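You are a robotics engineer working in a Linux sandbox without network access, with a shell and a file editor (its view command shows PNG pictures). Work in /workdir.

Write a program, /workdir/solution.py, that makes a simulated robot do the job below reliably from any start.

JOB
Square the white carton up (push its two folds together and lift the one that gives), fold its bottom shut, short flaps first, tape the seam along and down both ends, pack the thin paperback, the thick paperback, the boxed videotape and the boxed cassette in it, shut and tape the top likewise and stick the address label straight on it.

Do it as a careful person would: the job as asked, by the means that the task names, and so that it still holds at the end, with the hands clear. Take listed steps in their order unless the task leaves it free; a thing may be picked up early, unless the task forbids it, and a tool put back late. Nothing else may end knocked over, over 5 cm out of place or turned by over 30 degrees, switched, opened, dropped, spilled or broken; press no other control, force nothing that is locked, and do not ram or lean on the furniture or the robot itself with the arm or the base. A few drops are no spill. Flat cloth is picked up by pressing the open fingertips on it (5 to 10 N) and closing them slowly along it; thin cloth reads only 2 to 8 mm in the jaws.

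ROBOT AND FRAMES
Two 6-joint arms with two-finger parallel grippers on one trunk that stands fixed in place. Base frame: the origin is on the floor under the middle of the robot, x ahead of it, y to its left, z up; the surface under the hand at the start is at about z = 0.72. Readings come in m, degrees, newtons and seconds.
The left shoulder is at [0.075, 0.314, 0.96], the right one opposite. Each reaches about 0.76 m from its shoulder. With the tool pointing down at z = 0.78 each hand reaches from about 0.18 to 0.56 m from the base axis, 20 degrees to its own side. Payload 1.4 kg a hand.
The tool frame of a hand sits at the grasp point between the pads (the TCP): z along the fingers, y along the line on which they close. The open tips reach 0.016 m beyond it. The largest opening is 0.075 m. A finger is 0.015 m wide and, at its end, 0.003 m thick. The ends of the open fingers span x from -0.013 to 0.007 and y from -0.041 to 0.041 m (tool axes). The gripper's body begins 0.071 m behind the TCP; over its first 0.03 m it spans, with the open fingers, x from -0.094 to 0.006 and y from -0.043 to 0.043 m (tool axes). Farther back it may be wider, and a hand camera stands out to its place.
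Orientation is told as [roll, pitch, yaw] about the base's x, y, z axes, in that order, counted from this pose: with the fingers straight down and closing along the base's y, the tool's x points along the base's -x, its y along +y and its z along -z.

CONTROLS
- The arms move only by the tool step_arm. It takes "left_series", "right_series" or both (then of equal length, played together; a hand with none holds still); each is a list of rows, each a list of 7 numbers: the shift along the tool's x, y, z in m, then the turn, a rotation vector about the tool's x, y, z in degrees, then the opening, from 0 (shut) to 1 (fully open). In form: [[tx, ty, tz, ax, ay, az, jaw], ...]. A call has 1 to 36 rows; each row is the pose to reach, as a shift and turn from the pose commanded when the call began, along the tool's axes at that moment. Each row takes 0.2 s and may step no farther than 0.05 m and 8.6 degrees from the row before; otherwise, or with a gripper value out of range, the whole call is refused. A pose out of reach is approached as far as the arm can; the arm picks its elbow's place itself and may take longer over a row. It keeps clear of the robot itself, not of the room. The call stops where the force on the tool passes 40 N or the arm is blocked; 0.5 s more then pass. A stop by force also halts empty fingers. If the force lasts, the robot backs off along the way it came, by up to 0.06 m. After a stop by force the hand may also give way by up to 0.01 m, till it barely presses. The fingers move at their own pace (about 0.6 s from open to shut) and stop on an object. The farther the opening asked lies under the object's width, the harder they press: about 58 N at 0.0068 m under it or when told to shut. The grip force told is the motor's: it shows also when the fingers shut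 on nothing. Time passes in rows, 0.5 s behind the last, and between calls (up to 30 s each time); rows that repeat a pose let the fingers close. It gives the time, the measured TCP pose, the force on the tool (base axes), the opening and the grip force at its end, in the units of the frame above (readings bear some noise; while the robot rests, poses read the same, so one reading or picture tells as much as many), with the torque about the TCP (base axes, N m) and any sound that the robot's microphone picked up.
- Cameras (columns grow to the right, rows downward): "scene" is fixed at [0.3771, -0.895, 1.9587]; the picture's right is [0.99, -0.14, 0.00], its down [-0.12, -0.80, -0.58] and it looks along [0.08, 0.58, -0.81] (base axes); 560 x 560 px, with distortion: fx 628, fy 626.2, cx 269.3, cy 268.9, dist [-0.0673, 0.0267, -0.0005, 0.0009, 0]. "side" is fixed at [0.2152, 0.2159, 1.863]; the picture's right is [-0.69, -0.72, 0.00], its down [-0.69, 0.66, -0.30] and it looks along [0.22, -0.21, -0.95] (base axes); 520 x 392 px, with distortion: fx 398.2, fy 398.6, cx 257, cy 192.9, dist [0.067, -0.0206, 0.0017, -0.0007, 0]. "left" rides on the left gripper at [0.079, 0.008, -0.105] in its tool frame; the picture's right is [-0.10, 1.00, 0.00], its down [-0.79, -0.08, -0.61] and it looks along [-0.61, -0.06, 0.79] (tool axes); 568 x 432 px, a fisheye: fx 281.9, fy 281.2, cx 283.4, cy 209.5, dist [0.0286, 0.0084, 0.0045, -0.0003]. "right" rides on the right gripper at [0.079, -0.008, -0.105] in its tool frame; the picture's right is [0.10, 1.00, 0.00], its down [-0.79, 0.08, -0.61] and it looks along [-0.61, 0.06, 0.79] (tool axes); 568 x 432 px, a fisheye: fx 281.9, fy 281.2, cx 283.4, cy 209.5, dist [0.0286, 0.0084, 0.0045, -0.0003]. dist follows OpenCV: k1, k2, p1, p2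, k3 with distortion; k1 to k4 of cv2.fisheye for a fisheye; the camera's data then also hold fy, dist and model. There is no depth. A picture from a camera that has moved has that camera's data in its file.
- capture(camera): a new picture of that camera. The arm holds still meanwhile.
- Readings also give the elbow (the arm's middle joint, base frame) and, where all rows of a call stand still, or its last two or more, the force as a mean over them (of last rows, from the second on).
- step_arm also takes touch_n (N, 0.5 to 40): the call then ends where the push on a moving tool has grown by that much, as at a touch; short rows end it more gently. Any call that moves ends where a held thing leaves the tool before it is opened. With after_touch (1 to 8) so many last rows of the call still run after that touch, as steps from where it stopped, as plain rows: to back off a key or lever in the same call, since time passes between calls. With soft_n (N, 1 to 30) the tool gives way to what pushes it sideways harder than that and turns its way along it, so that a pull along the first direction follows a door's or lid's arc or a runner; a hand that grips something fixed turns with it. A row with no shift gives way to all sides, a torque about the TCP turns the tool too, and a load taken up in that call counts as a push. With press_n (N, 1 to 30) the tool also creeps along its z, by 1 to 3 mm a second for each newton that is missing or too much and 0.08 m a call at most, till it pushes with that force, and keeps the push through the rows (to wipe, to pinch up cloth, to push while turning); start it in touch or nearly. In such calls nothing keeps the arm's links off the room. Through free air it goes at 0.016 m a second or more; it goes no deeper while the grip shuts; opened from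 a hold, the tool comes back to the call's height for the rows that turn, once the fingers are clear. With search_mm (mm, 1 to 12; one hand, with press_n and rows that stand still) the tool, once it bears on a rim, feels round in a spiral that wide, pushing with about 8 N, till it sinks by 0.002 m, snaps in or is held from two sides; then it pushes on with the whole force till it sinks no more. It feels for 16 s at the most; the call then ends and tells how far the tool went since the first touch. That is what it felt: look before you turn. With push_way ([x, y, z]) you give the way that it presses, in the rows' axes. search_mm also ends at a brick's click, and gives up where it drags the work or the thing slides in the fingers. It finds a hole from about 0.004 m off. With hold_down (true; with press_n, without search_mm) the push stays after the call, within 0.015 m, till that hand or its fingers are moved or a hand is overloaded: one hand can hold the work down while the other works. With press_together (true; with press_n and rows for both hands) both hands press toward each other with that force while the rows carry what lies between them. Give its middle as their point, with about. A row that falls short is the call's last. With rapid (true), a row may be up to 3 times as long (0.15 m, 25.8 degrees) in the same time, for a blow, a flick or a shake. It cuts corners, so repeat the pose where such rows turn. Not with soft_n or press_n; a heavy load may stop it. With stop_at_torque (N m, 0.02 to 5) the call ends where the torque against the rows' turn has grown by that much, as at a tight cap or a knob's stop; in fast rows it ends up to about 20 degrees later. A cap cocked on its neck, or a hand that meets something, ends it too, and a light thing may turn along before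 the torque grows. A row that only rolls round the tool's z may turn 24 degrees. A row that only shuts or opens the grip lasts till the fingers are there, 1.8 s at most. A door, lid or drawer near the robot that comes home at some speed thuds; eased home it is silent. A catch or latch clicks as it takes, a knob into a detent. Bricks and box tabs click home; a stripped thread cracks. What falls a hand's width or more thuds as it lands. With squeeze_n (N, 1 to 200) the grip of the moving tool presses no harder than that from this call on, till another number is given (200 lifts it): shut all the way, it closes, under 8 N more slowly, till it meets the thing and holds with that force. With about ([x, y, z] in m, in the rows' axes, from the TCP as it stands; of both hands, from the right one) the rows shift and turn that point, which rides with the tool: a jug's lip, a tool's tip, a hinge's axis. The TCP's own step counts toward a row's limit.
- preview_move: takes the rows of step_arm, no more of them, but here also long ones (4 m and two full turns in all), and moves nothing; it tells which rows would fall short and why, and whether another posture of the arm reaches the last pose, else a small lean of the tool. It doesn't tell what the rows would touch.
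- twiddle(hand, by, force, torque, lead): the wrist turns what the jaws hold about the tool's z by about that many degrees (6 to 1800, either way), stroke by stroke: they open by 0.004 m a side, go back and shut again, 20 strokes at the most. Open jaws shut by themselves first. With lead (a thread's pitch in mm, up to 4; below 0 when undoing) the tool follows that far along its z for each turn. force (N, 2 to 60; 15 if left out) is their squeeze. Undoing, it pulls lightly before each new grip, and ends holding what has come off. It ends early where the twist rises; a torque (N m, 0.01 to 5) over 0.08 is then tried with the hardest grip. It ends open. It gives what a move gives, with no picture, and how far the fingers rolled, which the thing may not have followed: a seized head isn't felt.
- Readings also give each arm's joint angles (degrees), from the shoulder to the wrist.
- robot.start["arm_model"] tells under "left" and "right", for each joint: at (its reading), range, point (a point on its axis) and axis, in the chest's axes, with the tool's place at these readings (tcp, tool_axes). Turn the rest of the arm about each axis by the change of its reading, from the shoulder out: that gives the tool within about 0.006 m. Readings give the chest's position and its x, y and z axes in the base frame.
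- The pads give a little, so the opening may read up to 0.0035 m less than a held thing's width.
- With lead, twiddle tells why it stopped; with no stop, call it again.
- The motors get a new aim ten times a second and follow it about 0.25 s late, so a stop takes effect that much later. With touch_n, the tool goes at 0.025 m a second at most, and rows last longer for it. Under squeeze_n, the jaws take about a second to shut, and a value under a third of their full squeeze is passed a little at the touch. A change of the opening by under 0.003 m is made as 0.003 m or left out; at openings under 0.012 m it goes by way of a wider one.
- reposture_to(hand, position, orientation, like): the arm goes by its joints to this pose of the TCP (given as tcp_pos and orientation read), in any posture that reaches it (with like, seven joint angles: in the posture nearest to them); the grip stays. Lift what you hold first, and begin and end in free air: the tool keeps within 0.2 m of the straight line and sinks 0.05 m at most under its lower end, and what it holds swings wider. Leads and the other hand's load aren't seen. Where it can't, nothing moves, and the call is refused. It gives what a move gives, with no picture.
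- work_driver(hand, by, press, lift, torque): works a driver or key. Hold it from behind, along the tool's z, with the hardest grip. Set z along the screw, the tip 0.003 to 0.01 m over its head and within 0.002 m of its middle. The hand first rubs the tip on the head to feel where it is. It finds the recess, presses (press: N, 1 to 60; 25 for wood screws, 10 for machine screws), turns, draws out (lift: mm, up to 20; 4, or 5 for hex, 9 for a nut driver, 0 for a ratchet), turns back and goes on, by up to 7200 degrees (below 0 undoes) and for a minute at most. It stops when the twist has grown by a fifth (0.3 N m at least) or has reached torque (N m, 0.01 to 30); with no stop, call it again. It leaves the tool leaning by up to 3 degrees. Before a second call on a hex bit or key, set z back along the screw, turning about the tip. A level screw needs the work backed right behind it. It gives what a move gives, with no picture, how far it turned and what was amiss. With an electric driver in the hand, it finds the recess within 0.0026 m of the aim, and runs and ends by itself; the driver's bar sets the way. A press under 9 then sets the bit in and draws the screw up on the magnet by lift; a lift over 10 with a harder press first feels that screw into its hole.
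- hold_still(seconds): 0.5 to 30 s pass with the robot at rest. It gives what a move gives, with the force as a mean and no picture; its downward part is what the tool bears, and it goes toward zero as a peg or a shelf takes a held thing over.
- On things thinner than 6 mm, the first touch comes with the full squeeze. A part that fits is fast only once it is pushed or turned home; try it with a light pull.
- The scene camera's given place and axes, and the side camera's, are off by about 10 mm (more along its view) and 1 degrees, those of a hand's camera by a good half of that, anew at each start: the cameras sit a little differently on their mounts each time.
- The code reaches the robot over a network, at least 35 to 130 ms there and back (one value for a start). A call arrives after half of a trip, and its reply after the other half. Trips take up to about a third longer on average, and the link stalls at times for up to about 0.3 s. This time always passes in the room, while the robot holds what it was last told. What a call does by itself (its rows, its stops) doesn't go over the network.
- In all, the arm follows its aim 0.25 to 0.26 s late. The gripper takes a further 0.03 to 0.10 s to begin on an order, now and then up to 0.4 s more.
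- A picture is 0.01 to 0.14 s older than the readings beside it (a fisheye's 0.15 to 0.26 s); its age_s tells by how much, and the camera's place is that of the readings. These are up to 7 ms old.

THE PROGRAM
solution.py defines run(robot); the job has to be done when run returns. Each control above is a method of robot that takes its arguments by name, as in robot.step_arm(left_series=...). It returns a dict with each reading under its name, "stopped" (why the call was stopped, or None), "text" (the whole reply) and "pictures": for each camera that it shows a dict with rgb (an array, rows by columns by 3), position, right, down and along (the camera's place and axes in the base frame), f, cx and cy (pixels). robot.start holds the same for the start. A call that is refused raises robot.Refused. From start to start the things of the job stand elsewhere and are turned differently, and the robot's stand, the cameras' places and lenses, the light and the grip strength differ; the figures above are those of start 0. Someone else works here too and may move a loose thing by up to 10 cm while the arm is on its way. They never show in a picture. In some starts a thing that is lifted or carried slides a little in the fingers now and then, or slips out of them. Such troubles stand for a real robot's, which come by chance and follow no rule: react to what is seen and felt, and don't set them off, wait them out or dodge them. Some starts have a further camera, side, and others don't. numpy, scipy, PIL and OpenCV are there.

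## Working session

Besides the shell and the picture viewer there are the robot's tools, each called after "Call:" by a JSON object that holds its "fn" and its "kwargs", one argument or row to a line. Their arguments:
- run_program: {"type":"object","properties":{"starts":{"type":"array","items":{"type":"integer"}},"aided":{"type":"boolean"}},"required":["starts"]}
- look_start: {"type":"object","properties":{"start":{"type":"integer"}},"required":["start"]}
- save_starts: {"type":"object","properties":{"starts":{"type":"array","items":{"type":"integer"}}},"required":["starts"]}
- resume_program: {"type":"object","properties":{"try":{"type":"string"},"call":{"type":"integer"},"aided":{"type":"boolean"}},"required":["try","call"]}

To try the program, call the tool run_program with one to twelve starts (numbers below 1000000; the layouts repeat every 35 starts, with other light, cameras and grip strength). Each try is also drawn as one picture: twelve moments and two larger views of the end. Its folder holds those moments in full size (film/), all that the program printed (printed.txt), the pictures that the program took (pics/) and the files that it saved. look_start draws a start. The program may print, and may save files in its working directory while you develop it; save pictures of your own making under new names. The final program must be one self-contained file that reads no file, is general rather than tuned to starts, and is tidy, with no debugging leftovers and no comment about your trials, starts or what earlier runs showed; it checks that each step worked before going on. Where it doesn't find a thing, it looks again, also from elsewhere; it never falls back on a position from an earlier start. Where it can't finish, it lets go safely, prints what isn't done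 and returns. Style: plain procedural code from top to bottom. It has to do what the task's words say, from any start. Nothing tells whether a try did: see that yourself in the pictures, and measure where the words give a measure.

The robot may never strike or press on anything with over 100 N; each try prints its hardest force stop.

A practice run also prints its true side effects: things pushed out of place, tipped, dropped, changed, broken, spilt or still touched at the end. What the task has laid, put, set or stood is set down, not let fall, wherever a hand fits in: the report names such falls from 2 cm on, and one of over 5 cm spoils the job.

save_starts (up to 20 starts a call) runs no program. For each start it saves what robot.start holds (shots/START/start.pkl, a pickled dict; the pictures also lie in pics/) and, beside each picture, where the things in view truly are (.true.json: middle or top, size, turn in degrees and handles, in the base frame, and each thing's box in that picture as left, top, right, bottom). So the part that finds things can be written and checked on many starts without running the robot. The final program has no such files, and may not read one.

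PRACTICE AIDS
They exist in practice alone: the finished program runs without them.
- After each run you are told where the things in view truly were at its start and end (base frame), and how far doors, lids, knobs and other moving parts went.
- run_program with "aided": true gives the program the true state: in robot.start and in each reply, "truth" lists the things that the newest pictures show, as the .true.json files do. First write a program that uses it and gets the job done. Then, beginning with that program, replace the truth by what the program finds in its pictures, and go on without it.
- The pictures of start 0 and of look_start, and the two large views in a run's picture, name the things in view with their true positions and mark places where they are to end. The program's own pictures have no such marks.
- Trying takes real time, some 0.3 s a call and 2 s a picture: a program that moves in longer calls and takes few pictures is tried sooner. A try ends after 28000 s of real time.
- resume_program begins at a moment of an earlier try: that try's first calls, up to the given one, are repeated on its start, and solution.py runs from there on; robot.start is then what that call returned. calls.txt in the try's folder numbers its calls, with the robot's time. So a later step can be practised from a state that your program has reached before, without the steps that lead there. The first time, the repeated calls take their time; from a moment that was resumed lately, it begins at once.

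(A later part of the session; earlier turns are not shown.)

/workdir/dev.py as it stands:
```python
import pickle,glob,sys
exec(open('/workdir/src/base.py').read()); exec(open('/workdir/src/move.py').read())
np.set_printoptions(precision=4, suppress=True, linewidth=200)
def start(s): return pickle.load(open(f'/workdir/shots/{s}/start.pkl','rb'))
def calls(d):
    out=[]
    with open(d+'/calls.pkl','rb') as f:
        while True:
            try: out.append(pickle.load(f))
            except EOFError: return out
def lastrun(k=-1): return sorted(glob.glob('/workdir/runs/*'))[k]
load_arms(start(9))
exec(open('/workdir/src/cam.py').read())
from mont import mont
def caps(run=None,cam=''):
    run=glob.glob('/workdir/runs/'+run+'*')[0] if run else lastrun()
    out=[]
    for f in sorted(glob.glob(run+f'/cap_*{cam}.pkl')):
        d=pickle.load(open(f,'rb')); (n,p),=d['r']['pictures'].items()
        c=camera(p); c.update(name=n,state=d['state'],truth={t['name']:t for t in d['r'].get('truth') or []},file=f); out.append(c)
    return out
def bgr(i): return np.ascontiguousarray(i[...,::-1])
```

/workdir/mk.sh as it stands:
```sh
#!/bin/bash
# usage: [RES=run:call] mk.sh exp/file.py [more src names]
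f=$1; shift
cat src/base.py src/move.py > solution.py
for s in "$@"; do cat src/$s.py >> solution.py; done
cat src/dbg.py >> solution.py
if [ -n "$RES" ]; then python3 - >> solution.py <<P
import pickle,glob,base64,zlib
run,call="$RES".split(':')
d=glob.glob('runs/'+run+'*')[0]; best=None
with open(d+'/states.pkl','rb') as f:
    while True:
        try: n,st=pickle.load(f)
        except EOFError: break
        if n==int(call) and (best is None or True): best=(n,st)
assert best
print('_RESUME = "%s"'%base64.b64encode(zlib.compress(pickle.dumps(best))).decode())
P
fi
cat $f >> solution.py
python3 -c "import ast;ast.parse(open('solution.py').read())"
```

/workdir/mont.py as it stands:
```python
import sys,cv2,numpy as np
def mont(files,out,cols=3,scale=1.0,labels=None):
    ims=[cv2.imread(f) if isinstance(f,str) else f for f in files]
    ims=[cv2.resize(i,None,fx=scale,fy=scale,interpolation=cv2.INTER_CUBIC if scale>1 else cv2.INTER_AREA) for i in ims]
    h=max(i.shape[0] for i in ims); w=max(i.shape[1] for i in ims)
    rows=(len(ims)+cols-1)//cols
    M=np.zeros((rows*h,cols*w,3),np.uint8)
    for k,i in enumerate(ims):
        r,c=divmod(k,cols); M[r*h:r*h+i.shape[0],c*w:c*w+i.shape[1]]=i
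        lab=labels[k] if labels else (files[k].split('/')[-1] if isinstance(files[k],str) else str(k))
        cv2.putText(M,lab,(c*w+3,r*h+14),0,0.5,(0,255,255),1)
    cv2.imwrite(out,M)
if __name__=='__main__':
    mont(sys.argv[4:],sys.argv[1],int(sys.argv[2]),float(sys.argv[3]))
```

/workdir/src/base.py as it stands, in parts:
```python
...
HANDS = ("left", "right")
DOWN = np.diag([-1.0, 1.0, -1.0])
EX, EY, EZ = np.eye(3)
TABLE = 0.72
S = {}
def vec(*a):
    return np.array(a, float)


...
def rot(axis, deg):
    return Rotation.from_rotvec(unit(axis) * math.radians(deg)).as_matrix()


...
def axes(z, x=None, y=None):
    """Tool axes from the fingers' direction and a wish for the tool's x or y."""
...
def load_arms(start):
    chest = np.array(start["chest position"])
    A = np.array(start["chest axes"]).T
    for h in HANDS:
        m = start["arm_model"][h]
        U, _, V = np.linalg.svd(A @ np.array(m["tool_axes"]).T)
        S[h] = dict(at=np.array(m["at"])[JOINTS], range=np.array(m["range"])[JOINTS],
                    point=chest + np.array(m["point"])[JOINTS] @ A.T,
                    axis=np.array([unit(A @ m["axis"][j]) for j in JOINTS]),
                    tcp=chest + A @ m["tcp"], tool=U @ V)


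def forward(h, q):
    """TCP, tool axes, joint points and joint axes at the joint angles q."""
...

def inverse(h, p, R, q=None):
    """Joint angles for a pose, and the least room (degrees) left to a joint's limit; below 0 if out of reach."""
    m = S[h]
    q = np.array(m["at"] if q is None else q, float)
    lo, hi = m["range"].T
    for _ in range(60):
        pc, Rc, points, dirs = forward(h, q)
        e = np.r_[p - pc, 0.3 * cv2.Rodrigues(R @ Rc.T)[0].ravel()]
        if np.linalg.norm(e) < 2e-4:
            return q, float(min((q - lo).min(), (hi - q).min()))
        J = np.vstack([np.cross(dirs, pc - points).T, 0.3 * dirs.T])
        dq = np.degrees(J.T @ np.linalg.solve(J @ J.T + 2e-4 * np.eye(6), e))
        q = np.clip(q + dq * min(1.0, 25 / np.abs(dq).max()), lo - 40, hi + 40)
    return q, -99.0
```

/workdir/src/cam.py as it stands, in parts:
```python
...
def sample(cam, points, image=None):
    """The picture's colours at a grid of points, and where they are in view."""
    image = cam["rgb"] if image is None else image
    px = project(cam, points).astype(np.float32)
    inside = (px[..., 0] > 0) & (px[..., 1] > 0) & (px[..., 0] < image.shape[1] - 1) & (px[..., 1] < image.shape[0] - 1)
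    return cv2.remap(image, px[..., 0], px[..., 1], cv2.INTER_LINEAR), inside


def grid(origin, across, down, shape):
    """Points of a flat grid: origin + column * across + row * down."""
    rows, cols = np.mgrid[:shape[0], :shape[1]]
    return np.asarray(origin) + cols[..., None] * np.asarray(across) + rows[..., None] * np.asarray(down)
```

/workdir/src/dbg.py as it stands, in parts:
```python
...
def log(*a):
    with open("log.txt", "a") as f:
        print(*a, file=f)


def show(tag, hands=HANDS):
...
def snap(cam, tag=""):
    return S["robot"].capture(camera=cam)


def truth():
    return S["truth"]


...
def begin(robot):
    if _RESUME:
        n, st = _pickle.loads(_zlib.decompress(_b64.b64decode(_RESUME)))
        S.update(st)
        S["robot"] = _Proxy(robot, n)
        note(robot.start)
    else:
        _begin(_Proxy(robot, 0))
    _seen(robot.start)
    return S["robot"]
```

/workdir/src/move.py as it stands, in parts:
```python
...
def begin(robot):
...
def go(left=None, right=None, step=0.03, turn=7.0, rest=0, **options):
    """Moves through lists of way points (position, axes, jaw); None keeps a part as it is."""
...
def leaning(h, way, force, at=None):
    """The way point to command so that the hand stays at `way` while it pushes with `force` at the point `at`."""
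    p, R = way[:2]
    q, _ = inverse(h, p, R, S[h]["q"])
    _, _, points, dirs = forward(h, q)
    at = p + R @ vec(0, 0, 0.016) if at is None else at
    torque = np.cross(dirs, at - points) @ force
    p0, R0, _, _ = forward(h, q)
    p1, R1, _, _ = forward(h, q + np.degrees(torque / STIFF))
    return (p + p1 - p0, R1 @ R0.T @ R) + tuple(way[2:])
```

```bash
cd /workdir && python3 -c "
import json
d=json.load(open('shots/9/pics/000_scene.true.json'))
print(d.keys())
for t in list(d.values())[1]: print({k:v for k,v in t.items() if k!='box'})
" | cut -c1-400; cat runs/021_start9/printed.txt | head -20; ls runs/021_start9 runs/021_start9/film; tail -5 runs/021_start9/calls.txt | cut -c1-200
```

```text
dict_keys(['time_s', 'things'])
{'name': 'white carton', 'centre': [0.495, 0.045, 0.722], 'size': [0.22, 0.126, 0.004], 'yaw': -90.0, 'tilt': 0, 'foot_top_z': [0.72, 0.723]}
{'name': 'thin paperback', 'centre': [0.639, 0.417, 0.782], 'size': [0.108, 0.176, 0.02], 'yaw': -132.0, 'tilt': 90, 'foot_top_z': [0.728, 0.836]}
{'name': 'white carton inside', 'top': [0.437, 0.045, 0.798], 'size': [0.208, 0.138], 'yaw': -90.0}
{'name': 'thick paperback', 'centre': [0.601, 0.375, 0.783], 'size': [0.11, 0.178, 0.03], 'yaw': -132.0, 'tilt': 90, 'foot_top_z': [0.728, 0.838]}
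{'name': 'boxed videotape', 'centre': [0.561, 0.331, 0.78], 'size': [0.105, 0.19, 0.027], 'yaw': -132.0, 'tilt': 90, 'foot_top_z': [0.728, 0.833]}
{'name': 'boxed cassette', 'centre': [0.525, 0.292, 0.763], 'size': [0.07, 0.109, 0.017], 'yaw': -132.0, 'tilt': 90, 'foot_top_z': [0.728, 0.798]}
{'name': 'address label', 'centre': [0.445, -0.448, 0.803], 'size': [0.076, 0.114, 0.0], 'yaw': -90.0, 'tilt': 0, 'foot_top_z': [0.802, 0.804]}
{'name': 'white carton back bottom flap', 'centre': [0.393, -0.105, 0.731], 'handles': [[0.363, -0.141, 0.731]], 'moves': 'turns', 'axis': [0.0, -1.0, 0.0], 'pivot': [0.431, -0.105, 0.731], 'now': 0.0, 'shut_open': [90.0, 0.0]}
{'name': 'white carton front bottom flap', 'centre': [0.393, 0.045, 0.722], 'handles': [[0.363, 0.081, 0.722]], 'moves': 'turns', 'axis': [0.0, 1.0, 0.0], 'pivot': [0.431, 0.045, 0.722], 'now': 0.0, 'shut_open': [90.0, 0.0]}
{'name': 'white carton left bottom flap', 'centre': [0.397, 0.08, 0.728], 'handles': [[0.367, 0.056, 0.729]], 'moves': 'turns', 'axis': [0.0, -1.0, 0.03], 'pivot': [0.435, 0.08, 0.728], 'now': 0.0, 'shut_open': [90.0, 0.0]}
{'name': 'white carton back wall', 'centre': [0.494, -0.105, 0.731], 'moves': 'turns', 'axis': [-1.0, 0.0, 0.0], 'pivot': [0.494, -0.215, 0.729], 'now': 178.0, 'shut_open': [90.0, 0.0]}
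{'name': 'white carton left wall', 'centre': [0.495, 0.08, 0.728], 'moves': 'turns', 'axis': [-1.0, 0.0, 0.0], 'pivot': [0.495, 0.005, 0.729], 'now': 2.0, 'shut_open': [90.0, 0.0]}
{'name': 'white carton back top flap', 'centre': [0.596, -0.105, 0.731], 'handles': [[0.626, -0.105, 0.731]], 'moves': 'turns', 'axis': [0.0, 1.0, 0.0], 'pivot': [0.558, -0.105, 0.731], 'now': 0.0, 'shut_open': [90.0, 0.0]}
{'name': 'white carton front top flap', 'centre': [0.596, 0.045, 0.722], 'handles': [[0.626, 0.045, 0.722]], 'moves': 'turns', 'axis': [0.0, -1.0, 0.0], 'pivot': [0.558, 0.045, 0.722], 'now': 0.0, 'shut_open': [90.0, 0.0]}
{'name': 'white carton left top flap', 'centre': [0.592, 0.08, 0.728], 'handles': [[0.622, 0.08, 0.728]], 'moves': 'turns', 'axis': [0.0, 1.0, -0.03], 'pivot': [0.554, 0.08, 0.728], 'now': 0.0, 'shut_open': [90.0, 0.0]}
{'name': 'blue tape gun', 'centre': [0.508, -0.306, 0.757], 'size': [0.307, 0.125, 0.058], 'yaw': 2.0, 'tilt': 0, 'foot_top_z': [0.728, 0.786], 'handles': [[0.416, -0.327, 0.757]]}
runs/021_start9:
calls.txt
film
film.png
log.txt
printed.txt
solution.py
states.pkl

runs/021_start9/film:
00_0s.png
01_13s.png
02_25s.png
03_42s.png
04_53s.png
05_64s.png
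06_76s.png
07_86s.png
08_98s.png
09_117s.png
10_131s.png
11_144s.png
99 137.8 s step_arm
100 138.8 s step_arm
101 139.8 s step_arm
102 142.6 s step_arm
103 144.0 s step_arm
```

Call:
{"fn": "look_start", "kwargs": {
  "start": 9
}}

```text
time: 0.0
left_tcp_pos: [0.2216, 0.5058, 0.9946]
left_orientation: [0.8, -0.1, 0.5]
left_wrist_force: [-0.3, -0.9, 0.4]
left_wrist_torque: [0.01, 0.01, 0.0]
left_width: 0.0749
left_grasp_force: 0.0
left_joint angles: [-44.8, 3.6, 0.0, 97.6, 78.2, 90.5, -44.4]
left_elbow: [0.086, 0.3259, 1.223]
right_tcp_pos: [0.2683, -0.0494, 0.9952]
right_orientation: [0.6, 0.0, 0.6]
right_wrist_force: [-0.2, -0.3, -0.4]
right_wrist_torque: [0.01, 0.0, 0.02]
right_width: 0.0749
right_grasp_force: 0.2
right_joint angles: [44.6, 18.4, 0.0, 79.7, 81.5, 89.6, 44.0]
right_elbow: [0.1328, -0.2269, 1.2109]
chest position: [-0.0001, -0.0001, 0.96]
chest axes: [[1.0, -0.0004, 0.0], [0.0004, 1.0, 0.0], [0.0, 0.0, 1.0]]
pictures: runs/022_start9/pics/000_scene.png, runs/022_start9/pics/000_right.png, runs/022_start9/pics/000_left.png, runs/022_start9/pics/000_side.png
```

View /workdir/runs/022_start9/pics/000_scene.png

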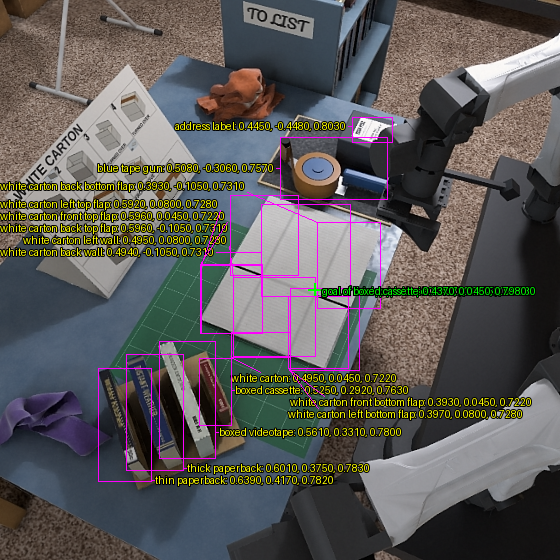

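```bash
cd /workdir && python3 - <<'P'
exec(open('dev.py').read())
ims=[]
for s in (0,9,12,20):
    st=start(s)
    ims.append(bgr(st['pictures']['scene']['rgb']))
mont(ims,'v/a.png',2,1.0,['0','9','12','20'])
P
```

```text
(no output)
```

```bash
cd /workdir && cat >> dev.py <<'P'
import json
def true_things(s):
    out={}
    for f in sorted(glob.glob(f'/workdir/shots/{s}/pics/*.true.json')):
        for t in json.load(open(f))['things']: out[t['name']]=t
    return out
P
python3 - <<'P'
exec(open('dev.py').read())
ims=[]
names=set()
for s in range(35):
    T=true_things(s); names|=set(T)
    im=np.full((170,280,3),255,np.uint8)
    P=lambda p:(int(140-p[1]*200),int(170-(p[0]-0.05)*200))
    def rect(c,sx,sy,yaw,col,t=1):
        R=rot(EZ,yaw); pts=[P(np.r_[c[:2],0]+R@vec(a*sx/2,b*sy/2,0)) for a,b in ((1,1),(1,-1),(-1,-1),(-1,1))]
        cv2.polylines(im,[np.array(pts)],True,col,t)
    for x in (0.3,0.5,0.7): cv2.line(im,P((x,1)),P((x,-1)),(225,225,225))
    for y in (-0.314,0,0.314): cv2.line(im,P((0,y)),P((1,y)),(225,225,225))
    if 'white carton' in T:
        t=T['white carton']; R=rot(EZ,t['yaw']); c=vec(*t['centre'])+R@vec(0.075,0,0)
        rect(c,0.37,0.28,t['yaw'],(0,0,0)); cv2.circle(im,P(vec(*t['centre'])+R@vec(-0.11,-0.1,0)),3,(0,0,255),-1)
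    for n,t in T.items():
        if 'size' in t and 'centre' in t and not n.startswith('white'):
            if t.get('tilt')==90: rect(vec(*t['centre']),t['size'][1],t['size'][2],t['yaw']+90,(200,0,0))
            else: rect(vec(*t['centre']),t['size'][0],t['size'][1],t['yaw'],(0,140,0))
    ims.append(im)
mont(ims,'v/a.png',5,1.0,[str(i) for i in range(35)])
print([n for n in names if not n.startswith('white')])
P
```

```text
['thin paperback', 'taping board', 'address label', 'boxed cassette', 'blue tape gun', 'orange t-shirt', 'boxed videotape', 'label feeder', 'order rack', 'thick paperback']
```

View /workdir/v/a.png

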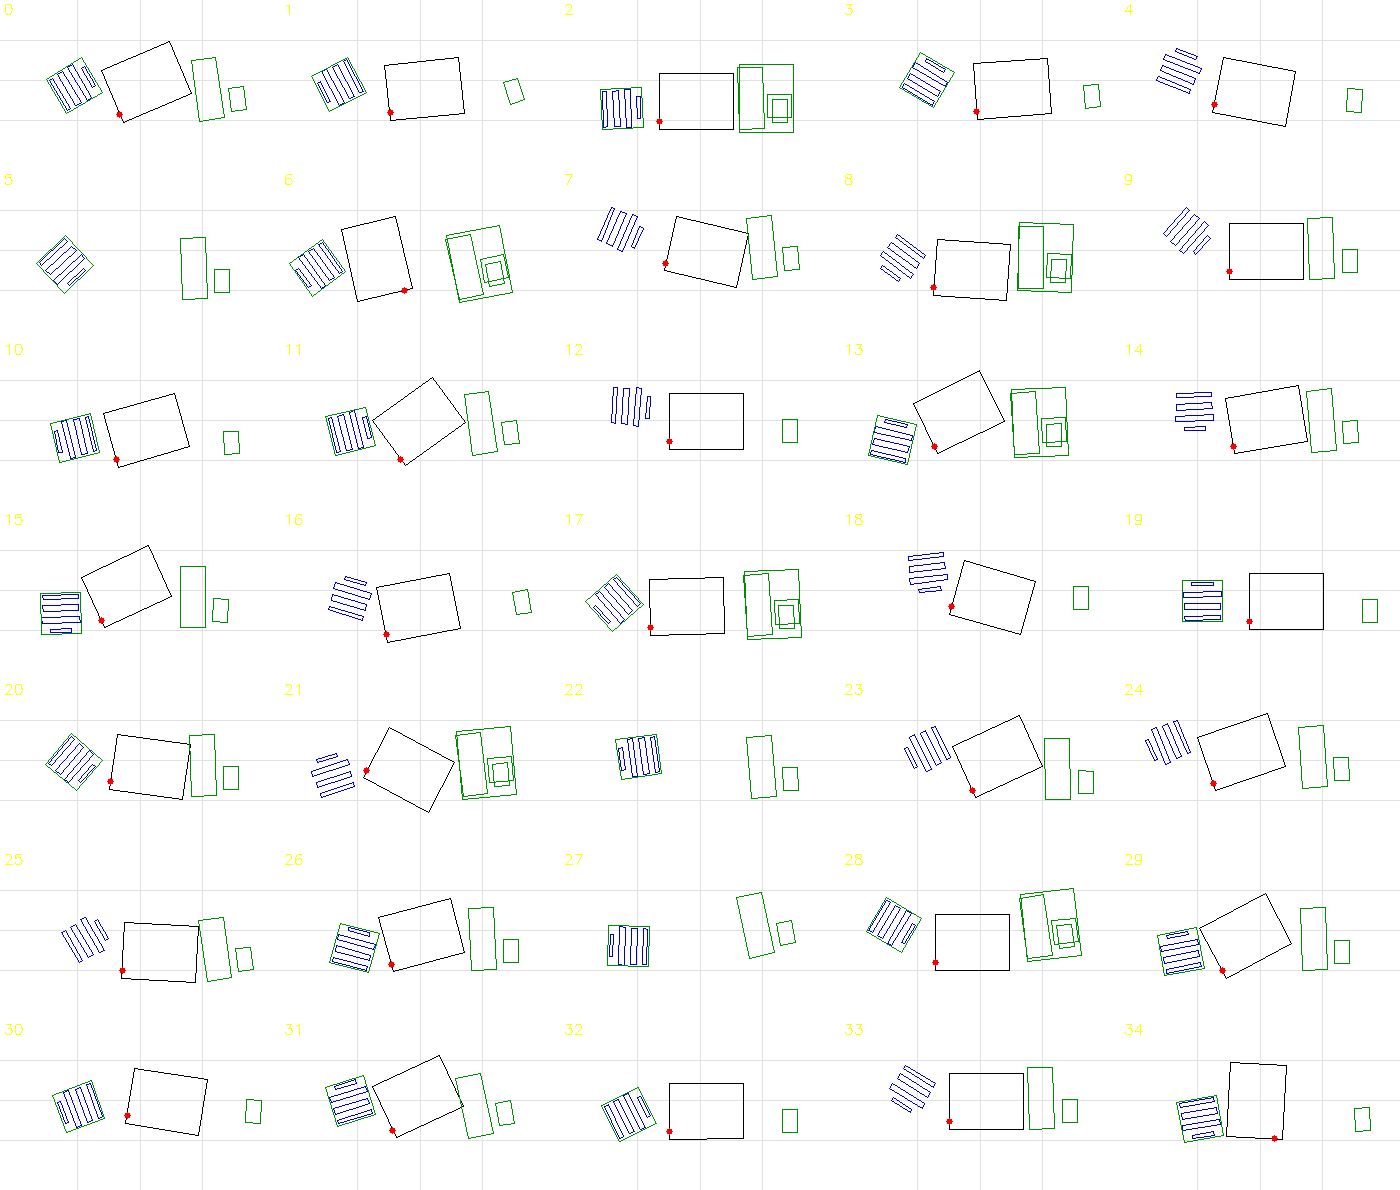

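```bash
cd /workdir && python3 - <<'P'
exec(open('dev.py').read())
for h in HANDS:
    p,R,pts,dirs=forward(h,vec(0,0,90,0,90,0))
    print(h,S[h]['range'].T); print(p); print(R); print(np.c_[pts,dirs])
for s in (0,3,12):
    load_arms(start(s)); p,R,pts,dirs=forward('right',vec(0,0,90,0,90,0)); print(p,pts.ravel())
P
ls runs/017_start9/pics runs/014_start9/pics | head -40
```

```text
left [[-148.  -88.    2.  -88.    2. -118.]
 [ 173.  118.  175.   88.  178.  118.]]
[0.5654 0.2996 1.24  ]
[[-0.0001  0.0003  1.    ]
 [-0.0001  1.     -0.0003]
 [-1.     -0.0001 -0.0001]]
[[ 0.06    0.2999  0.9191  0.      0.     -1.    ]
 [ 0.08    0.2999  0.96    0.0004  1.      0.    ]
 [ 0.0801  0.2998  1.224   0.0004  1.     -0.    ]
 [ 0.325   0.2997  1.284   0.0004  1.     -0.    ]
 [ 0.3991  0.2998  1.3235  0.0001  0.0001  1.    ]
 [ 0.4343  0.2997  1.284  -1.      0.0003  0.0001]]
right [[-148.  -88.    2.  -88.    2. -118.]
 [ 173.  118.  175.   88.  178.  118.]]
[ 0.5651 -0.3003  1.24  ]
[[ 0.      0.0004  1.    ]
 [-0.      1.     -0.0004]
 [-1.     -0.      0.    ]]
[[ 0.0598 -0.3001  0.9191  0.      0.      1.    ]
 [ 0.0798 -0.3001  0.96    0.0003  1.      0.    ]
 [ 0.0798 -0.3001  1.224   0.0003  1.     -0.    ]
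 [ 0.3248 -0.3002  1.284   0.0003  1.     -0.    ]
 [ 0.3988 -0.3003  1.3234 -0.      0.     -1.    ]
 [ 0.4341 -0.3003  1.2839  1.     -0.0004  0.    ]]
[ 0.5652 -0.3     1.2399] [ 0.0599 -0.2999  0.919   0.0798 -0.2999  0.9599  0.0798 -0.2999  1.224   0.3249 -0.3     1.2839  0.3989 -0.3001  1.3234  0.4342 -0.3001  1.2839]
[ 0.5652 -0.3001  1.24  ] [ 0.0599 -0.2999  0.9191  0.0798 -0.2999  0.96    0.0799 -0.2999  1.224   0.3249 -0.3     1.284   0.3989 -0.3     1.3235  0.4342 -0.3001  1.284 ]
[ 0.5652 -0.3001  1.2401] [ 0.0599 -0.2999  0.9192  0.0799 -0.2999  0.9601  0.0799 -0.2999  1.2241  0.3249 -0.3     1.2841  0.3989 -0.3     1.3236  0.4342 -0.3001  1.2841]
runs/014_start9/pics:
020_scene.json
020_scene.png
025_scene.json
025_scene.png
030_scene.json
030_scene.png
035_scene.json
035_scene.png

runs/017_start9/pics:
000_left.json
000_left.png
000_right.json
000_right.png
000_scene.json
000_scene.png
000_side.json
000_side.png
002_right.json
002_right.png
005_right.json
005_right.png
007_right.json
007_right.png
010_right.json
010_right.png
012_right.json
012_right.png
016_right.json
016_right.png
020_right.json
020_right.png
022_scene.json
022_scene.png
```

```bash
cd /workdir && python3 - <<'P'
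s=open('src/base.py').read()
i=s.index('def inverse(')
s=s[:i]+'''def solve(h, p, R):
    """Joint angles for poses, and the least room (degrees) left to a joint's limit; below 0 if out of reach."""
    m = S[h]
    tcp, R0, pts, dirs = m["rest"]
    side = dirs[0, 2]
    wrist = vec(pts[4, 0], pts[4, 1], pts[5, 2])
    W = np.asarray(p) + R @ (R0.T @ (wrist - tcp)) - pts[0]
    psi = np.arctan2(W[..., 1], W[..., 0])
    M = R @ R0.T
    c, s = np.cos(psi)[..., None], np.sin(psi)[..., None]
    r0, r1, r2 = c * M[..., 0, :] + s * M[..., 1, :], c * M[..., 1, :] - s * M[..., 0, :], M[..., 2, :]
    pitch, yaw, roll = np.arctan2(-r2[..., 0], r0[..., 0]), np.arcsin(np.clip(r1[..., 0], -1, 1)), np.arctan2(-r1[..., 2], r1[..., 1])
    link = wrist[0] - pts[3, 0]
    x = np.hypot(W[..., 0], W[..., 1]) - link * np.cos(pitch) - (pts[1, 0] - pts[0, 0])
    z = W[..., 2] + link * np.sin(pitch) - (pts[1, 2] - pts[0, 2])
    upper, fore = pts[2, 2] - pts[1, 2], (pts[3] - pts[2])[[0, 2]]
    lower, reach = np.linalg.norm(fore), np.hypot(x, z)
    cos = (reach ** 2 - upper ** 2 - lower ** 2) / (2 * upper * lower)
    bend = np.arccos(np.clip(cos, -1, 1))
    q2 = np.arctan2(x, z) - np.arctan2(lower * np.sin(bend), upper + lower * np.cos(bend))
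    q3 = bend + math.atan2(fore[1], fore[0])
    q = np.degrees(np.stack([side * psi, q2, q3, pitch - q2 - q3 + math.pi / 2, math.pi / 2 - side * yaw, side * roll], -1))
    lo, hi = m["range"].T
    room = np.minimum(np.minimum(q - lo, hi - q).min(-1), np.degrees(bend) - 20)
    return q, np.where(cos > 1, -20 - 100 * (cos - 1), room)
'''
s=s.replace('''tool=U @ V)
''','''tool=U @ V)
        S[h]["rest"] = forward(h, vec(0, 0, 90, 0, 90, 0))
''')
open('src/base.py','w').write(s)
s=open('src/move.py').read()
s=s.replace('q, _ = inverse(h, p, R, S[h]["q"])','q, _ = solve(h, p, R)')
open('src/move.py','w').write(s)
P
python3 - <<'P'
exec(open('/workdir/dev.py').read())
rng=np.random.default_rng(0)
for h in HANDS:
    for k in range(5):
        q=vec(rng.uniform(-60,60),rng.uniform(-20,80),rng.uniform(40,150),rng.uniform(-80,80),rng.uniform(10,170),rng.uniform(-110,110))
        p,R,_,_=forward(h,q); q2,room=solve(h,p,R); print(h,np.round(q2-q,2),room)
P
cat > exp/e4.py <<'P'


def run(robot):
    robot = begin(robot)
    look = axes(vec(0.25, -0.8, -0.5), x=-EZ)
    go(left=[(vec(0.3, 0.42, 1.02), None), (vec(0.36, 0.22, 1.0), look)], right=(vec(0.33, -0.12, 0.93), DOWN), rest=3)
    for yaw, jaw in ((0, 1), (90, 1), (90, 0), (45, 0.5)):
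        go(right=(None, rot(EZ, yaw) @ DOWN, jaw), rest=4)
        snap("left"); show(yaw)
P
./mk.sh exp/e4.py cam
python3 - <<'P'
exec(open('/workdir/dev.py').read())
look = axes(vec(0.25, -0.8, -0.5), x=-EZ)
print(solve('left',vec(0.36,0.22,1.0),look))
for yaw in (0,90): print(solve('right',vec(0.33,-0.12,0.93),rot(EZ,yaw)@DOWN))
print(look@vec(-0.61,-0.06,0.79), vec(0.36,0.22,1.0)+look@vec(0.079,0,-0.105))
P
```

```text
left [ 0.02  0.02 -0.04  0.06  0.01  0.03] 10.705574614689453
left [ 0.02  0.02 -0.01 -0.03 -0.   -0.02] 8.579981114578246
left [ 0.01  0.01 -0.01  0.02  0.01  0.02] 29.87837671772789
left [ 0.01  0.01 -0.02  0.02  0.02  0.01] 9.339167789030512
left [ 0.    0.   -0.01  0.01  0.04 -0.01] 11.052650780605134
right [-0.02 -0.01  0.02  0.01 -0.01 -0.  ] 21.124123225768315
right [-0.03 -0.01  0.01  0.01 -0.01 -0.01] 32.244147996470815
right [-0.02 -0.01  0.02 -0.02 -0.02  0.01] 25.57464016649329
right [-0.03 -0.01  0.01  0.03  0.01  0.02] 20.909630507603936
right [-0.03 -0.01  0.01  0.03  0.01 -0.03] 19.418994002416625
(array([ -7.532 ,  -5.3197, 115.6148,  53.7112,  32.2006, -71.3045]), array(30.2006))
(array([29.8205, 20.5299, 91.6373, 67.8223, 89.9769, 29.8214]), array(20.1777))
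(array([ 39.6664,  18.1243,  94.886 ,  67.0106,  89.9857, -50.3328]), array(20.9894))
[ 0.2383 -0.9638  0.1191] [0.321  0.3447 0.9859]
```

```bash
cd /workdir && sed -i 's/vec(0.33, -0.12, 0.93)/vec(0.35, -0.03, 0.90)/' exp/e4.py && ./mk.sh exp/e4.py cam
```

```text
(no output)
```

Call:
{"fn": "run_program", "kwargs": {
  "starts": [9],
  "aided": true
}}

```text
start 9: the program ran to its end; ended at 16 s after 9 calls; force stops 0; side effects: none; picture: runs/023_start9/film.png
truly, at the start (base frame, m): white carton middle [0.495, 0.045, 0.722], turned -90.0 degrees; thin paperback middle [0.639, 0.417, 0.782], turned -132.0 degrees; white carton inside top [0.437, 0.045, 0.798], turned -90.0 degrees; thick paperback middle [0.601, 0.375, 0.783], turned -132.0 degrees; boxed videotape middle [0.561, 0.331, 0.78], turned -132.0 degrees; boxed cassette middle [0.525, 0.292, 0.763], turned -132.0 degrees; address label middle [0.445, -0.448, 0.803], turned -90.0 degrees; white carton back bottom flap middle [0.393, -0.105, 0.731], turned to 0.0 degrees (shut 90.0, open 0.0); white carton front bottom flap middle [0.393, 0.045, 0.722], turned to 0.0 degrees (shut 90.0, open 0.0); white carton left bottom flap middle [0.397, 0.08, 0.728], turned to 0.0 degrees (shut 90.0, open 0.0); white carton back wall middle [0.494, -0.105, 0.731], turned to 178.0 degrees (shut 90.0, open 0.0); white carton left wall middle [0.495, 0.08, 0.728], turned to 2.0 degrees (shut 90.0, open 0.0); white carton back top flap middle [0.596, -0.105, 0.731], turned to 0.0 degrees (shut 90.0, open 0.0); white carton front top flap middle [0.596, 0.045, 0.722], turned to 0.0 degrees (shut 90.0, open 0.0); white carton left top flap middle [0.592, 0.08, 0.728], turned to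 0.0 degrees (shut 90.0, open 0.0); blue tape gun middle [0.508, -0.306, 0.757], turned 2.0 degrees
truly, at the end (base frame, m): white carton middle [0.495, 0.045, 0.722], turned -90.0 degrees; thin paperback middle [0.639, 0.417, 0.782], turned -132.0 degrees; white carton inside top [0.437, 0.045, 0.798], turned -90.0 degrees; thick paperback middle [0.601, 0.375, 0.783], turned -132.0 degrees; boxed videotape middle [0.561, 0.331, 0.78], turned -132.0 degrees; boxed cassette middle [0.525, 0.292, 0.763], turned -132.0 degrees; address label middle [0.445, -0.448, 0.803], turned -90.0 degrees; white carton back bottom flap middle [0.393, -0.105, 0.731], turned to 0.0 degrees (shut 90.0, open 0.0); white carton front bottom flap middle [0.393, 0.045, 0.722], turned to 0.0 degrees (shut 90.0, open 0.0); white carton left bottom flap middle [0.397, 0.08, 0.728], turned to 0.0 degrees (shut 90.0, open 0.0); white carton back wall middle [0.494, -0.105, 0.731], turned to 178.0 degrees (shut 90.0, open 0.0); white carton left wall middle [0.495, 0.08, 0.728], turned to 2.0 degrees (shut 90.0, open 0.0); white carton back top flap middle [0.596, -0.105, 0.731], turned to 0.0 degrees (shut 90.0, open 0.0); white carton front top flap middle [0.596, 0.045, 0.722], turned to 0.0 degrees (shut 90.0, open 0.0); white carton left top flap middle [0.592, 0.08, 0.728], turned to 0.0 degrees (shut 90.0, open 0.0); blue tape gun middle [0.508, -0.306, 0.757], turned 2.0 degrees
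truly, parts that move: white carton back bottom flap turns from 90 (shut) to 0 (open) degrees: 0 at the start, 0 to 0 on the way, 0 at the end; white carton front bottom flap turns from 90 (shut) to 0 (open) degrees: 0 at the start, 0 to 0 on the way, 0 at the end; white carton left bottom flap turns from 90 (shut) to 0 (open) degrees: 0 at the start, 0 to 0 on the way, 0 at the end; white carton back wall turns from 90 (shut) to 0 (open) degrees: 178 at the start, 178 to 178 on the way, 178 at the end; white carton left wall turns from 90 (shut) to 0 (open) degrees: 2 at the start, 2 to 2 on the way, 2 at the end; white carton back top flap turns from 90 (shut) to 0 (open) degrees: 0 at the start, 0 to 0 on the way, 0 at the end; white carton front top flap turns from 90 (shut) to 0 (open) degrees: 0 at the start, 0 to 0 on the way, 0 at the end; white carton left top flap turns from 90 (shut) to 0 (open) degrees: 0 at the start, 0 to 0 on the way, 0 at the end
```

```bash
cd /workdir && python3 - <<'P'
exec(open('/workdir/dev.py').read())
ims=[]
for c,plane in zip(caps(None,'left')[:3],('yz','xz','xz')):
    st=c['state']['right']; p,R=st['p'],st['R']
    # rectify on the tool plane
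    a=R[:,1] if plane=='yz' else R[:,0]
    o=p-a*0.16-R[:,2]*0.30
    im,_=sample(c,grid(o,a*0.0008,R[:,2]*0.0008,(420,400)))
    im=bgr(np.clip(255*(im/255.)**0.55,0,255).astype(np.uint8))
    for k in range(-3,4): cv2.line(im,(int((0.16+k*0.05)/0.0008),0),(int((0.16+k*0.05)/0.0008),420),(0,255,255),1)
    for k in range(0,7): cv2.line(im,(0,int((0.30-k*0.05)/0.0008)),(400,int((0.30-k*0.05)/0.0008)),(0,255,255),1)
    ims.append(im)
mont(ims,'v/a.png',3,1.0,['yz','xz open','xz shut'])
P
```

```text
(no output)
```

View /workdir/v/a.png

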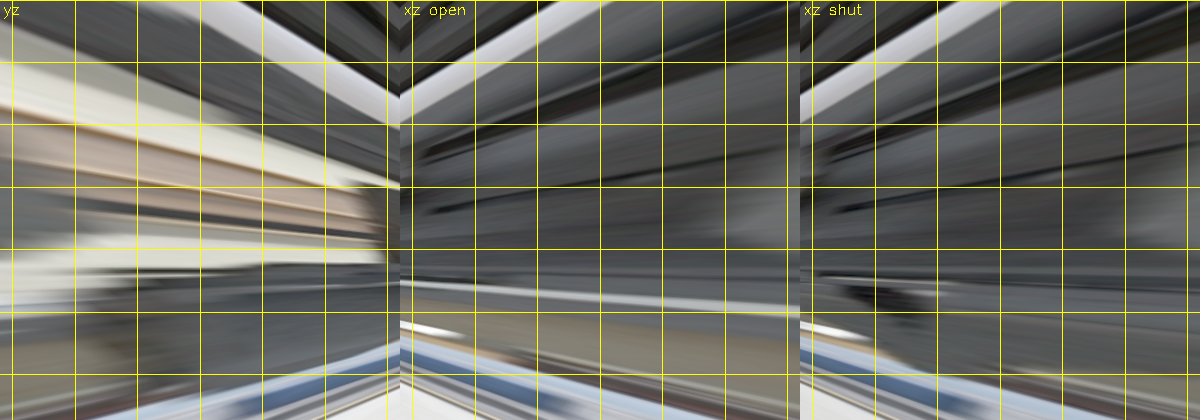

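```bash
cd /workdir && python3 - <<'P'
exec(open('/workdir/dev.py').read())
ims=[]
for c,plane in zip(caps(None,'left')[:3],('xz','yz','yz')):
    st=c['state']['right']; p,R=st['p'],st['R']
    a=R[:,1] if plane=='yz' else R[:,0]
    o=p-a*0.16-R[:,2]*0.30-(R[:,0]*0.04 if plane=='yz' else 0)
    im,_=sample(c,grid(o,a*0.0008,R[:,2]*0.0008,(420,400)))
    im=bgr(np.clip(255*(im/255.)**0.55,0,255).astype(np.uint8))
    for k in range(-3,4): cv2.line(im,(int((0.16+k*0.05)/0.0008),0),(int((0.16+k*0.05)/0.0008),420),(0,255,255),1)
    for k in range(0,7): cv2.line(im,(0,int((0.30-k*0.05)/0.0008)),(400,int((0.30-k*0.05)/0.0008)),(0,255,255),1)
    ims.append(im)
mont(ims,'v/a.png',3,1.0,['xz','yz open','yz shut'])
P
```

```text
(no output)
```

View /workdir/v/a.png

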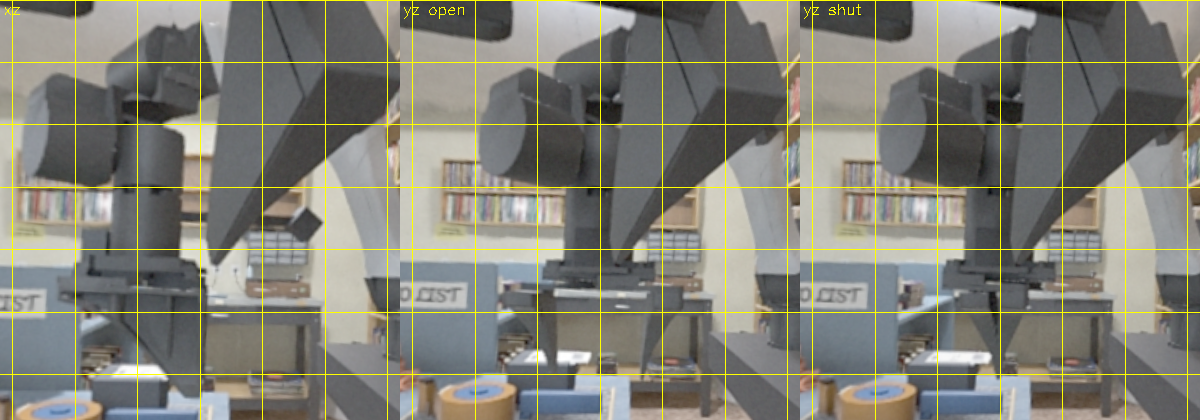

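```bash
cd /workdir && cut -c1-220 runs/021_start9/log.txt; cut -c1-200 runs/020_start9/log.txt | tail -12
```

```text
25 0 2 [ 0.9 11.4] [-3.2 24.5  3.1] [  0.4 -24.1  -2.5] 0.0 [(6, 2.0, 1), (12, 2.0, 1), (17, 2.0, 1), (22, 2.0, 1), (27, 2.0, 1)]
32 0 2 [ 0.7 12. ] [ 0.5 23.9  5.5] [ -1.4 -23.7  -0.2] 0.0 [(6, 2.0, 1), (12, 2.0, 1), (17, 2.0, 1), (22, 2.0, 1), (27, 2.0, 1)]
40 0 2 [ 0.6 12. ] [ 0.  24.3  3.3] [  5.8 -23.1  -2.8] 0.0 [(6, 2.0, 0), (12, 2.0, 1), (17, 2.0, 1), (22, 2.0, 1), (27, 2.0, 1)]
25 0.006 2 [ 4.  12.5] [-5.6 22.   5.6] [  5.9 -22.8  -0.8] 0.0076 [(6, 2.0, 1), (12, 2.0, 1), (17, 2.0, 1), (22, 2.0, 1), (27, 2.0, 1)]
32 0.005 2 [ 3.6 13.1] [ 3.5 24.1  5.5] [  5.  -23.3  -0.8] 0.0073 [(6, 2.0, 1), (12, 2.0, 1), (17, 2.0, 1), (22, 2.0, 1), (27, 5.1, 0)]
18 0.009 2 [ 3.9 12.5] [-5.2 23.2  7.4] [  3.  -22.6  -1.9] 0.0092 [(6, 2.0, 1), (12, 2.0, 1), (17, 2.0, 1), (22, 2.0, 1), (27, 2.0, 1)]
25 0.006 -4 [ 6.3 12.2] [ 5.1 23.7  9.1] [ -2.7 -26.6   0.4] 0.0069 [(6, 2.0, 1), (12, 2.0, 1), (17, 2.0, 1), (22, 2.1, 1), (27, 2.1, 1)]
25 0.006 8 [ 3.9 13.1] [-4.4 22.   6.5] [ -2.7 -22.   -0.6] 0.0069 [(6, 2.0, 1), (12, 2.0, 1), (17, 2.0, 1), (22, 2.0, 1), (27, 2.0, 1)]
32 0 -4 [ 1.1 13.1] [-1.  24.   3.9] [ -0.5 -26.4  -0.6] 0.0 [(6, 2.0, 1), (12, 2.0, 1), (17, 2.0, 1), (22, 2.0, 1), (27, 2.0, 1)]
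32 0 8 [ 5.  13.1] [ 0.9 25.   8.7] [ -1.  -25.6  -1.7] 0.0 [(6, 2.0, 1), (12, 2.0, 1), (17, 2.0, 1), (22, 2.0, 1), (27, 2.0, 1)]
   !! call 53 step_arm stopped in row 4 (left hand): the force on the tool passed its limit at 43 N (the readings are from after the stop); the commanded pose is now the mea
30 14 0.005 [26.1  6.1] [-0.4  3.  11.1] [ 2.3  0.6 -1.3] []
   !! call 54 step_arm stopped in row 4 (left hand): the force on the tool passed its limit at 41 N (the readings are from after the stop); the commanded pose is now the mea
   !! call 58 step_arm stopped in row 3 (left hand): the force on the tool passed its limit at 40 N (the readings are from after the stop); the commanded pose is now the mea
20 8 0 [15.6  2.9] [-2.7  2.9 15.4] [-0.5  0.1  0.4] []
   !! call 59 step_arm stopped in row 3 (left hand): the force on the tool passed its limit at 41 N (the readings are from after the stop); the commanded pose is now the mea
   !! call 68 step_arm stopped in row 2 (left hand): the arm was blocked (hand on something outside); the commanded pose is now the measured one
14 8 0 [-0.  14.1] [-0.6  3.8  4.8] [-1.5 -2.4 -0.5] [(10, 2.0, 2), (15, 2.0, 2), (20, 2.0, 2), (25, 2.0, 2), (30, 2.0, 2)]
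   !! call 78 step_arm stopped in row 2 (left hand): the arm was blocked (hand on something outside); the commanded pose is now the measured one
14 14 0 [ 1.5 14.4] [0.1 3.5 2. ] [ 1.  -3.6 -2. ] [(10, 2.0, 1), (15, 2.0, 2), (20, 2.0, 2), (25, 2.1, 2), (30, 2.1, 2)]
25 5 0 [ 1.5 13.6] [ 3.1 29.5 10.5] [  0.1 -26.   -1.8] [(10, 2.0, 1), (15, 2.0, 1), (20, 2.0, 1), (25, 5.7, 0)]
36 8 0 [ 1.4 11.7] [ 0.8 25.   7.2] [  1.9 -19.6  -2.3] [(10, 2.0, 1), (15, 2.3, 1), (20, 5.4, 0)]
```

```bash
cd /workdir && cat > exp/e2.py <<'P'


def end(p, R, jaw, side):
    """way point with the outer corner of one finger end at p"""
    return (np.asarray(p) - R @ vec(0.001, side * (jaw * 0.0375 + 0.0023), 0.016), R, jaw)


def corner(h, side):
    return S[h]["p"] + S[h]["R"] @ vec(0.001, side * (0.0023 + S[h]["width"] / 2), 0.016)


def run(robot):
    robot = begin(robot)
    wall = lambda: truth()["white carton left wall"]["now"]
    for tl, zl, tr, zr in ((20, 3.5, 22, 8.5), (20, 3.5, 22, 7), (20, 3.5, 22, 10), (20, 3.5, 22, 5.5), (20, 1.5, 22, 8.5), (20, 5.5, 22, 8.5), (30, 3.5, 30, 8.5), (30, 3.5, 30, 7), (30, 2.2, 30, 7),
                           (16, 3.5, 16, 8.5), (16, 3.5, 16, 7), (20, 3.5, 22, 8.5), (20, 3.5, 22, 7), (20, 3.5, 8, 0), (20, 3.5, 0, 0)):
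        t = truth()["white carton"]
        c = vec(*t["centre"]); c[2] = TABLE
        yaw = rot(EZ, t["yaw"] + 90)
        v = yaw @ EY
        RL, RR = yaw @ rot(EX, -tl) @ DOWN, yaw @ rot(EX, tr) @ DOWN
        wl, wr = (max(0, z / 1000 / max(0.01, math.sin(math.radians(a))) - 0.0046) for z, a in ((zl, tl), (zr, tr)))
        jl, jr = wl / 0.075, wr / 0.075
        L = c + (0.11 + (wl + 0.0046) * math.cos(math.radians(tl))) * v
        Rr = c - (0.26 + (wr + 0.0046) * math.cos(math.radians(tr))) * v
        fl = lambda d: end(L + d, RL, jl, 1)
        fr = lambda d: end(Rr + d, RR, jr, -1)
        if c[1] < 0.06:
            go(left=[fl(v * 0.05 + 0.04 * EZ)], right=[end(c - 0.275 * v + 0.03 * EZ, DOWN, 0, -1), end(c - 0.275 * v + 0.003 * EZ, DOWN, 0, -1), end(c - 0.225 * v + 0.003 * EZ, DOWN, 0, -1), end(c - 0.24 * v + 0.03 * EZ, DOWN, 0, -1)], step=0.015, rest=2)
            c = vec(*truth()["white carton"]["centre"]); c[2] = TABLE
            L = c + (0.11 + (wl + 0.0046) * math.cos(math.radians(tl))) * v
            Rr = c - (0.26 + (wr + 0.0046) * math.cos(math.radians(tr))) * v
        Rr = Rr - 0.008 * v
        go(left=[fl(v * 0.012 + 0.03 * EZ), fl(v * 0.012 + 0.003 * EZ)], right=[fr(0.03 * EZ), leaning("right", fr(0), -3 * EZ)], step=0.012, rest=2)
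        Rr = corner("right", -1); Rr[2] = TABLE
        go(left=[fl(-v * 0.016 + 0.003 * EZ)], step=0.008, rest=1)
        L = corner("left", 1) + 0.001 * v; L[2] = TABLE
        go(left=[fl(v * 0.001 + 0.003 * EZ), leaning("left", fl(0), -3 * EZ)], step=0.008, rest=1)
        z0 = [corner("left", -1)[2], corner("right", 1)[2], corner("left", 1)[2], corner("right", -1)[2]]
        out = []
        for push, lift in ((7, 0), (10, 0.012), (14, 0.012), (18, 0.012), (22, 0.012), (26, 0.012), (30, 0.012)):
            r = go(left=leaning("left", fl(0), -v * push - 3 * EZ, corner("left", -1)), right=leaning("right", fr(EZ * lift), v * push - (0 if lift else 3) * EZ, corner("right", 1)), step=0.008, turn=3)
            gap = (corner("left", -1) - corner("right", 1)) @ v
            out.append((push, wall(), truth()["white carton"]["tilt"], round(gap * 1000)))
            if r["stopped"] or wall() > 3.5 or gap < 0.35:
                break
        log(tl, zl, tr, zr, np.round((np.array(z0) - TABLE) * 1000, 1), round(S["left"]["force"] @ v), round(S["right"]["force"] @ v), out[0], out[-1])
        go(left=leaning("left", fl(0), -v * 2 - 2 * EZ), right=leaning("right", fr(0.005 * EZ), v * 2), step=0.008, turn=3)
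        go(left=[fl(v * 0.012 + 0.002 * EZ), fl(v * 0.015 + 0.03 * EZ)], right=[fr(-v * 0.012 + 0.002 * EZ), fr(-v * 0.015 + 0.03 * EZ)], step=0.015)
P
RES=012:3 ./mk.sh exp/e2.py
python3 - <<'P'
s=open('/workdir/src/dbg.py').read()
s=s.replace('''        S.update(st)
''','''        S.update(st)
        for h in HANDS:
            S[h]["rest"] = forward(h, vec(0, 0, 90, 0, 90, 0))
''')
open('/workdir/src/dbg.py','w').write(s)
P
RES=012:3 ./mk.sh exp/e2.py
```

```text
(no output)
```

Call:
{"fn": "resume_program", "kwargs": {
  "try": "012_start9",
  "call": 3,
  "aided": true
}}

```text
start 9: the program ran to its end; ended at 205 s after 131 calls; force stops 2, the hardest at 48 N; side effects: none; picture: runs/024_start9/film.png
truly, at the start (base frame, m): white carton middle [0.495, 0.045, 0.722], turned -90.0 degrees; thin paperback middle [0.639, 0.417, 0.782], turned -132.0 degrees; white carton inside top [0.437, 0.045, 0.798], turned -90.0 degrees; thick paperback middle [0.601, 0.375, 0.783], turned -132.0 degrees; boxed videotape middle [0.561, 0.331, 0.78], turned -132.0 degrees; boxed cassette middle [0.525, 0.292, 0.763], turned -132.0 degrees; address label middle [0.445, -0.448, 0.803], turned -90.0 degrees; white carton back bottom flap middle [0.393, -0.105, 0.731], turned to 0.0 degrees (shut 90.0, open 0.0); white carton front bottom flap middle [0.393, 0.045, 0.722], turned to 0.0 degrees (shut 90.0, open 0.0); white carton left bottom flap middle [0.397, 0.08, 0.728], turned to 0.0 degrees (shut 90.0, open 0.0); white carton back wall middle [0.494, -0.105, 0.731], turned to 178.0 degrees (shut 90.0, open 0.0); white carton left wall middle [0.495, 0.08, 0.728], turned to 2.0 degrees (shut 90.0, open 0.0); white carton back top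 flap middle [0.596, -0.105, 0.731], turned to 0.0 degrees (shut 90.0, open 0.0); white carton front top flap middle [0.596, 0.045, 0.722], turned to 0.0 degrees (shut 90.0, open 0.0); white carton left top flap middle [0.592, 0.08, 0.728], turned to 0.0 degrees (shut 90.0, open 0.0); blue tape gun middle [0.508, -0.306, 0.757], turned 2.0 degrees
truly, at the end (base frame, m): white carton middle [0.408, 0.104, 0.722], turned -81.0 degrees; thin paperback middle [0.639, 0.417, 0.782], turned -139.0 degrees; white carton inside top [0.352, 0.095, 0.798], turned -81.0 degrees; thick paperback middle [0.602, 0.375, 0.783], turned -139.0 degrees; boxed videotape middle [0.562, 0.331, 0.78], turned -139.0 degrees; boxed cassette middle [0.542, 0.278, 0.782], turned -43.0 degrees; address label middle [0.445, -0.448, 0.803], turned -90.0 degrees; white carton left wall middle [0.402, 0.138, 0.728], turned to 2.0 degrees (shut 90.0, open 0.0); white carton right wall middle [0.437, -0.079, 0.724], turned to 2.0 degrees (shut 90.0, open 0.0); white carton left bottom flap middle [0.306, 0.123, 0.728], turned to 0.0 degrees (shut 90.0, open 0.0); white carton back wall middle [0.432, -0.044, 0.731], turned to 178.0 degrees (shut 90.0, open 0.0); white carton right bottom flap middle [0.341, -0.094, 0.724], turned to -0.0 degrees (shut 90.0, open 0.0); white carton left top flap middle [0.499, 0.154, 0.728], turned to 0.0 degrees (shut 90.0, open 0.0); blue tape gun middle [0.515, -0.315, 0.757], turned -1.0 degrees; white carton front bottom flap middle [0.308, 0.088, 0.722], turned to 0.2 degrees (shut 90.0, open 0.0); white carton back top flap middle [0.532, -0.028, 0.731], turned to 0.1 degrees (shut 90.0, open 0.0)
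truly, parts that move: white carton back bottom flap turns from 90 (shut) to 0 (open) degrees: 0 at the start, 0 to 0.1 on the way, 0.1 at the end; white carton front bottom flap turns from 90 (shut) to 0 (open) degrees: 0 at the start, 0 to 0.2 on the way, 0.2 at the end; white carton left bottom flap turns from 90 (shut) to 0 (open) degrees: 0 at the start, 0 to 0 on the way, 0 at the end; white carton back wall turns from 90 (shut) to 0 (open) degrees: 178 at the start, 177.9 to 178 on the way, 178 at the end; white carton left wall turns from 90 (shut) to 0 (open) degrees: 2 at the start, 2 to 2.1 on the way, 2 at the end; white carton back top flap turns from 90 (shut) to 0 (open) degrees: 0 at the start, 0 to 0.1 on the way, 0.1 at the end; white carton front top flap turns from 90 (shut) to 0 (open) degrees: 0 at the start, 0 to 0.1 on the way, 0.1 at the end; white carton left top flap turns from 90 (shut) to 0 (open) degrees: 0 at the start, 0 to 0 on the way, 0 at the end
```

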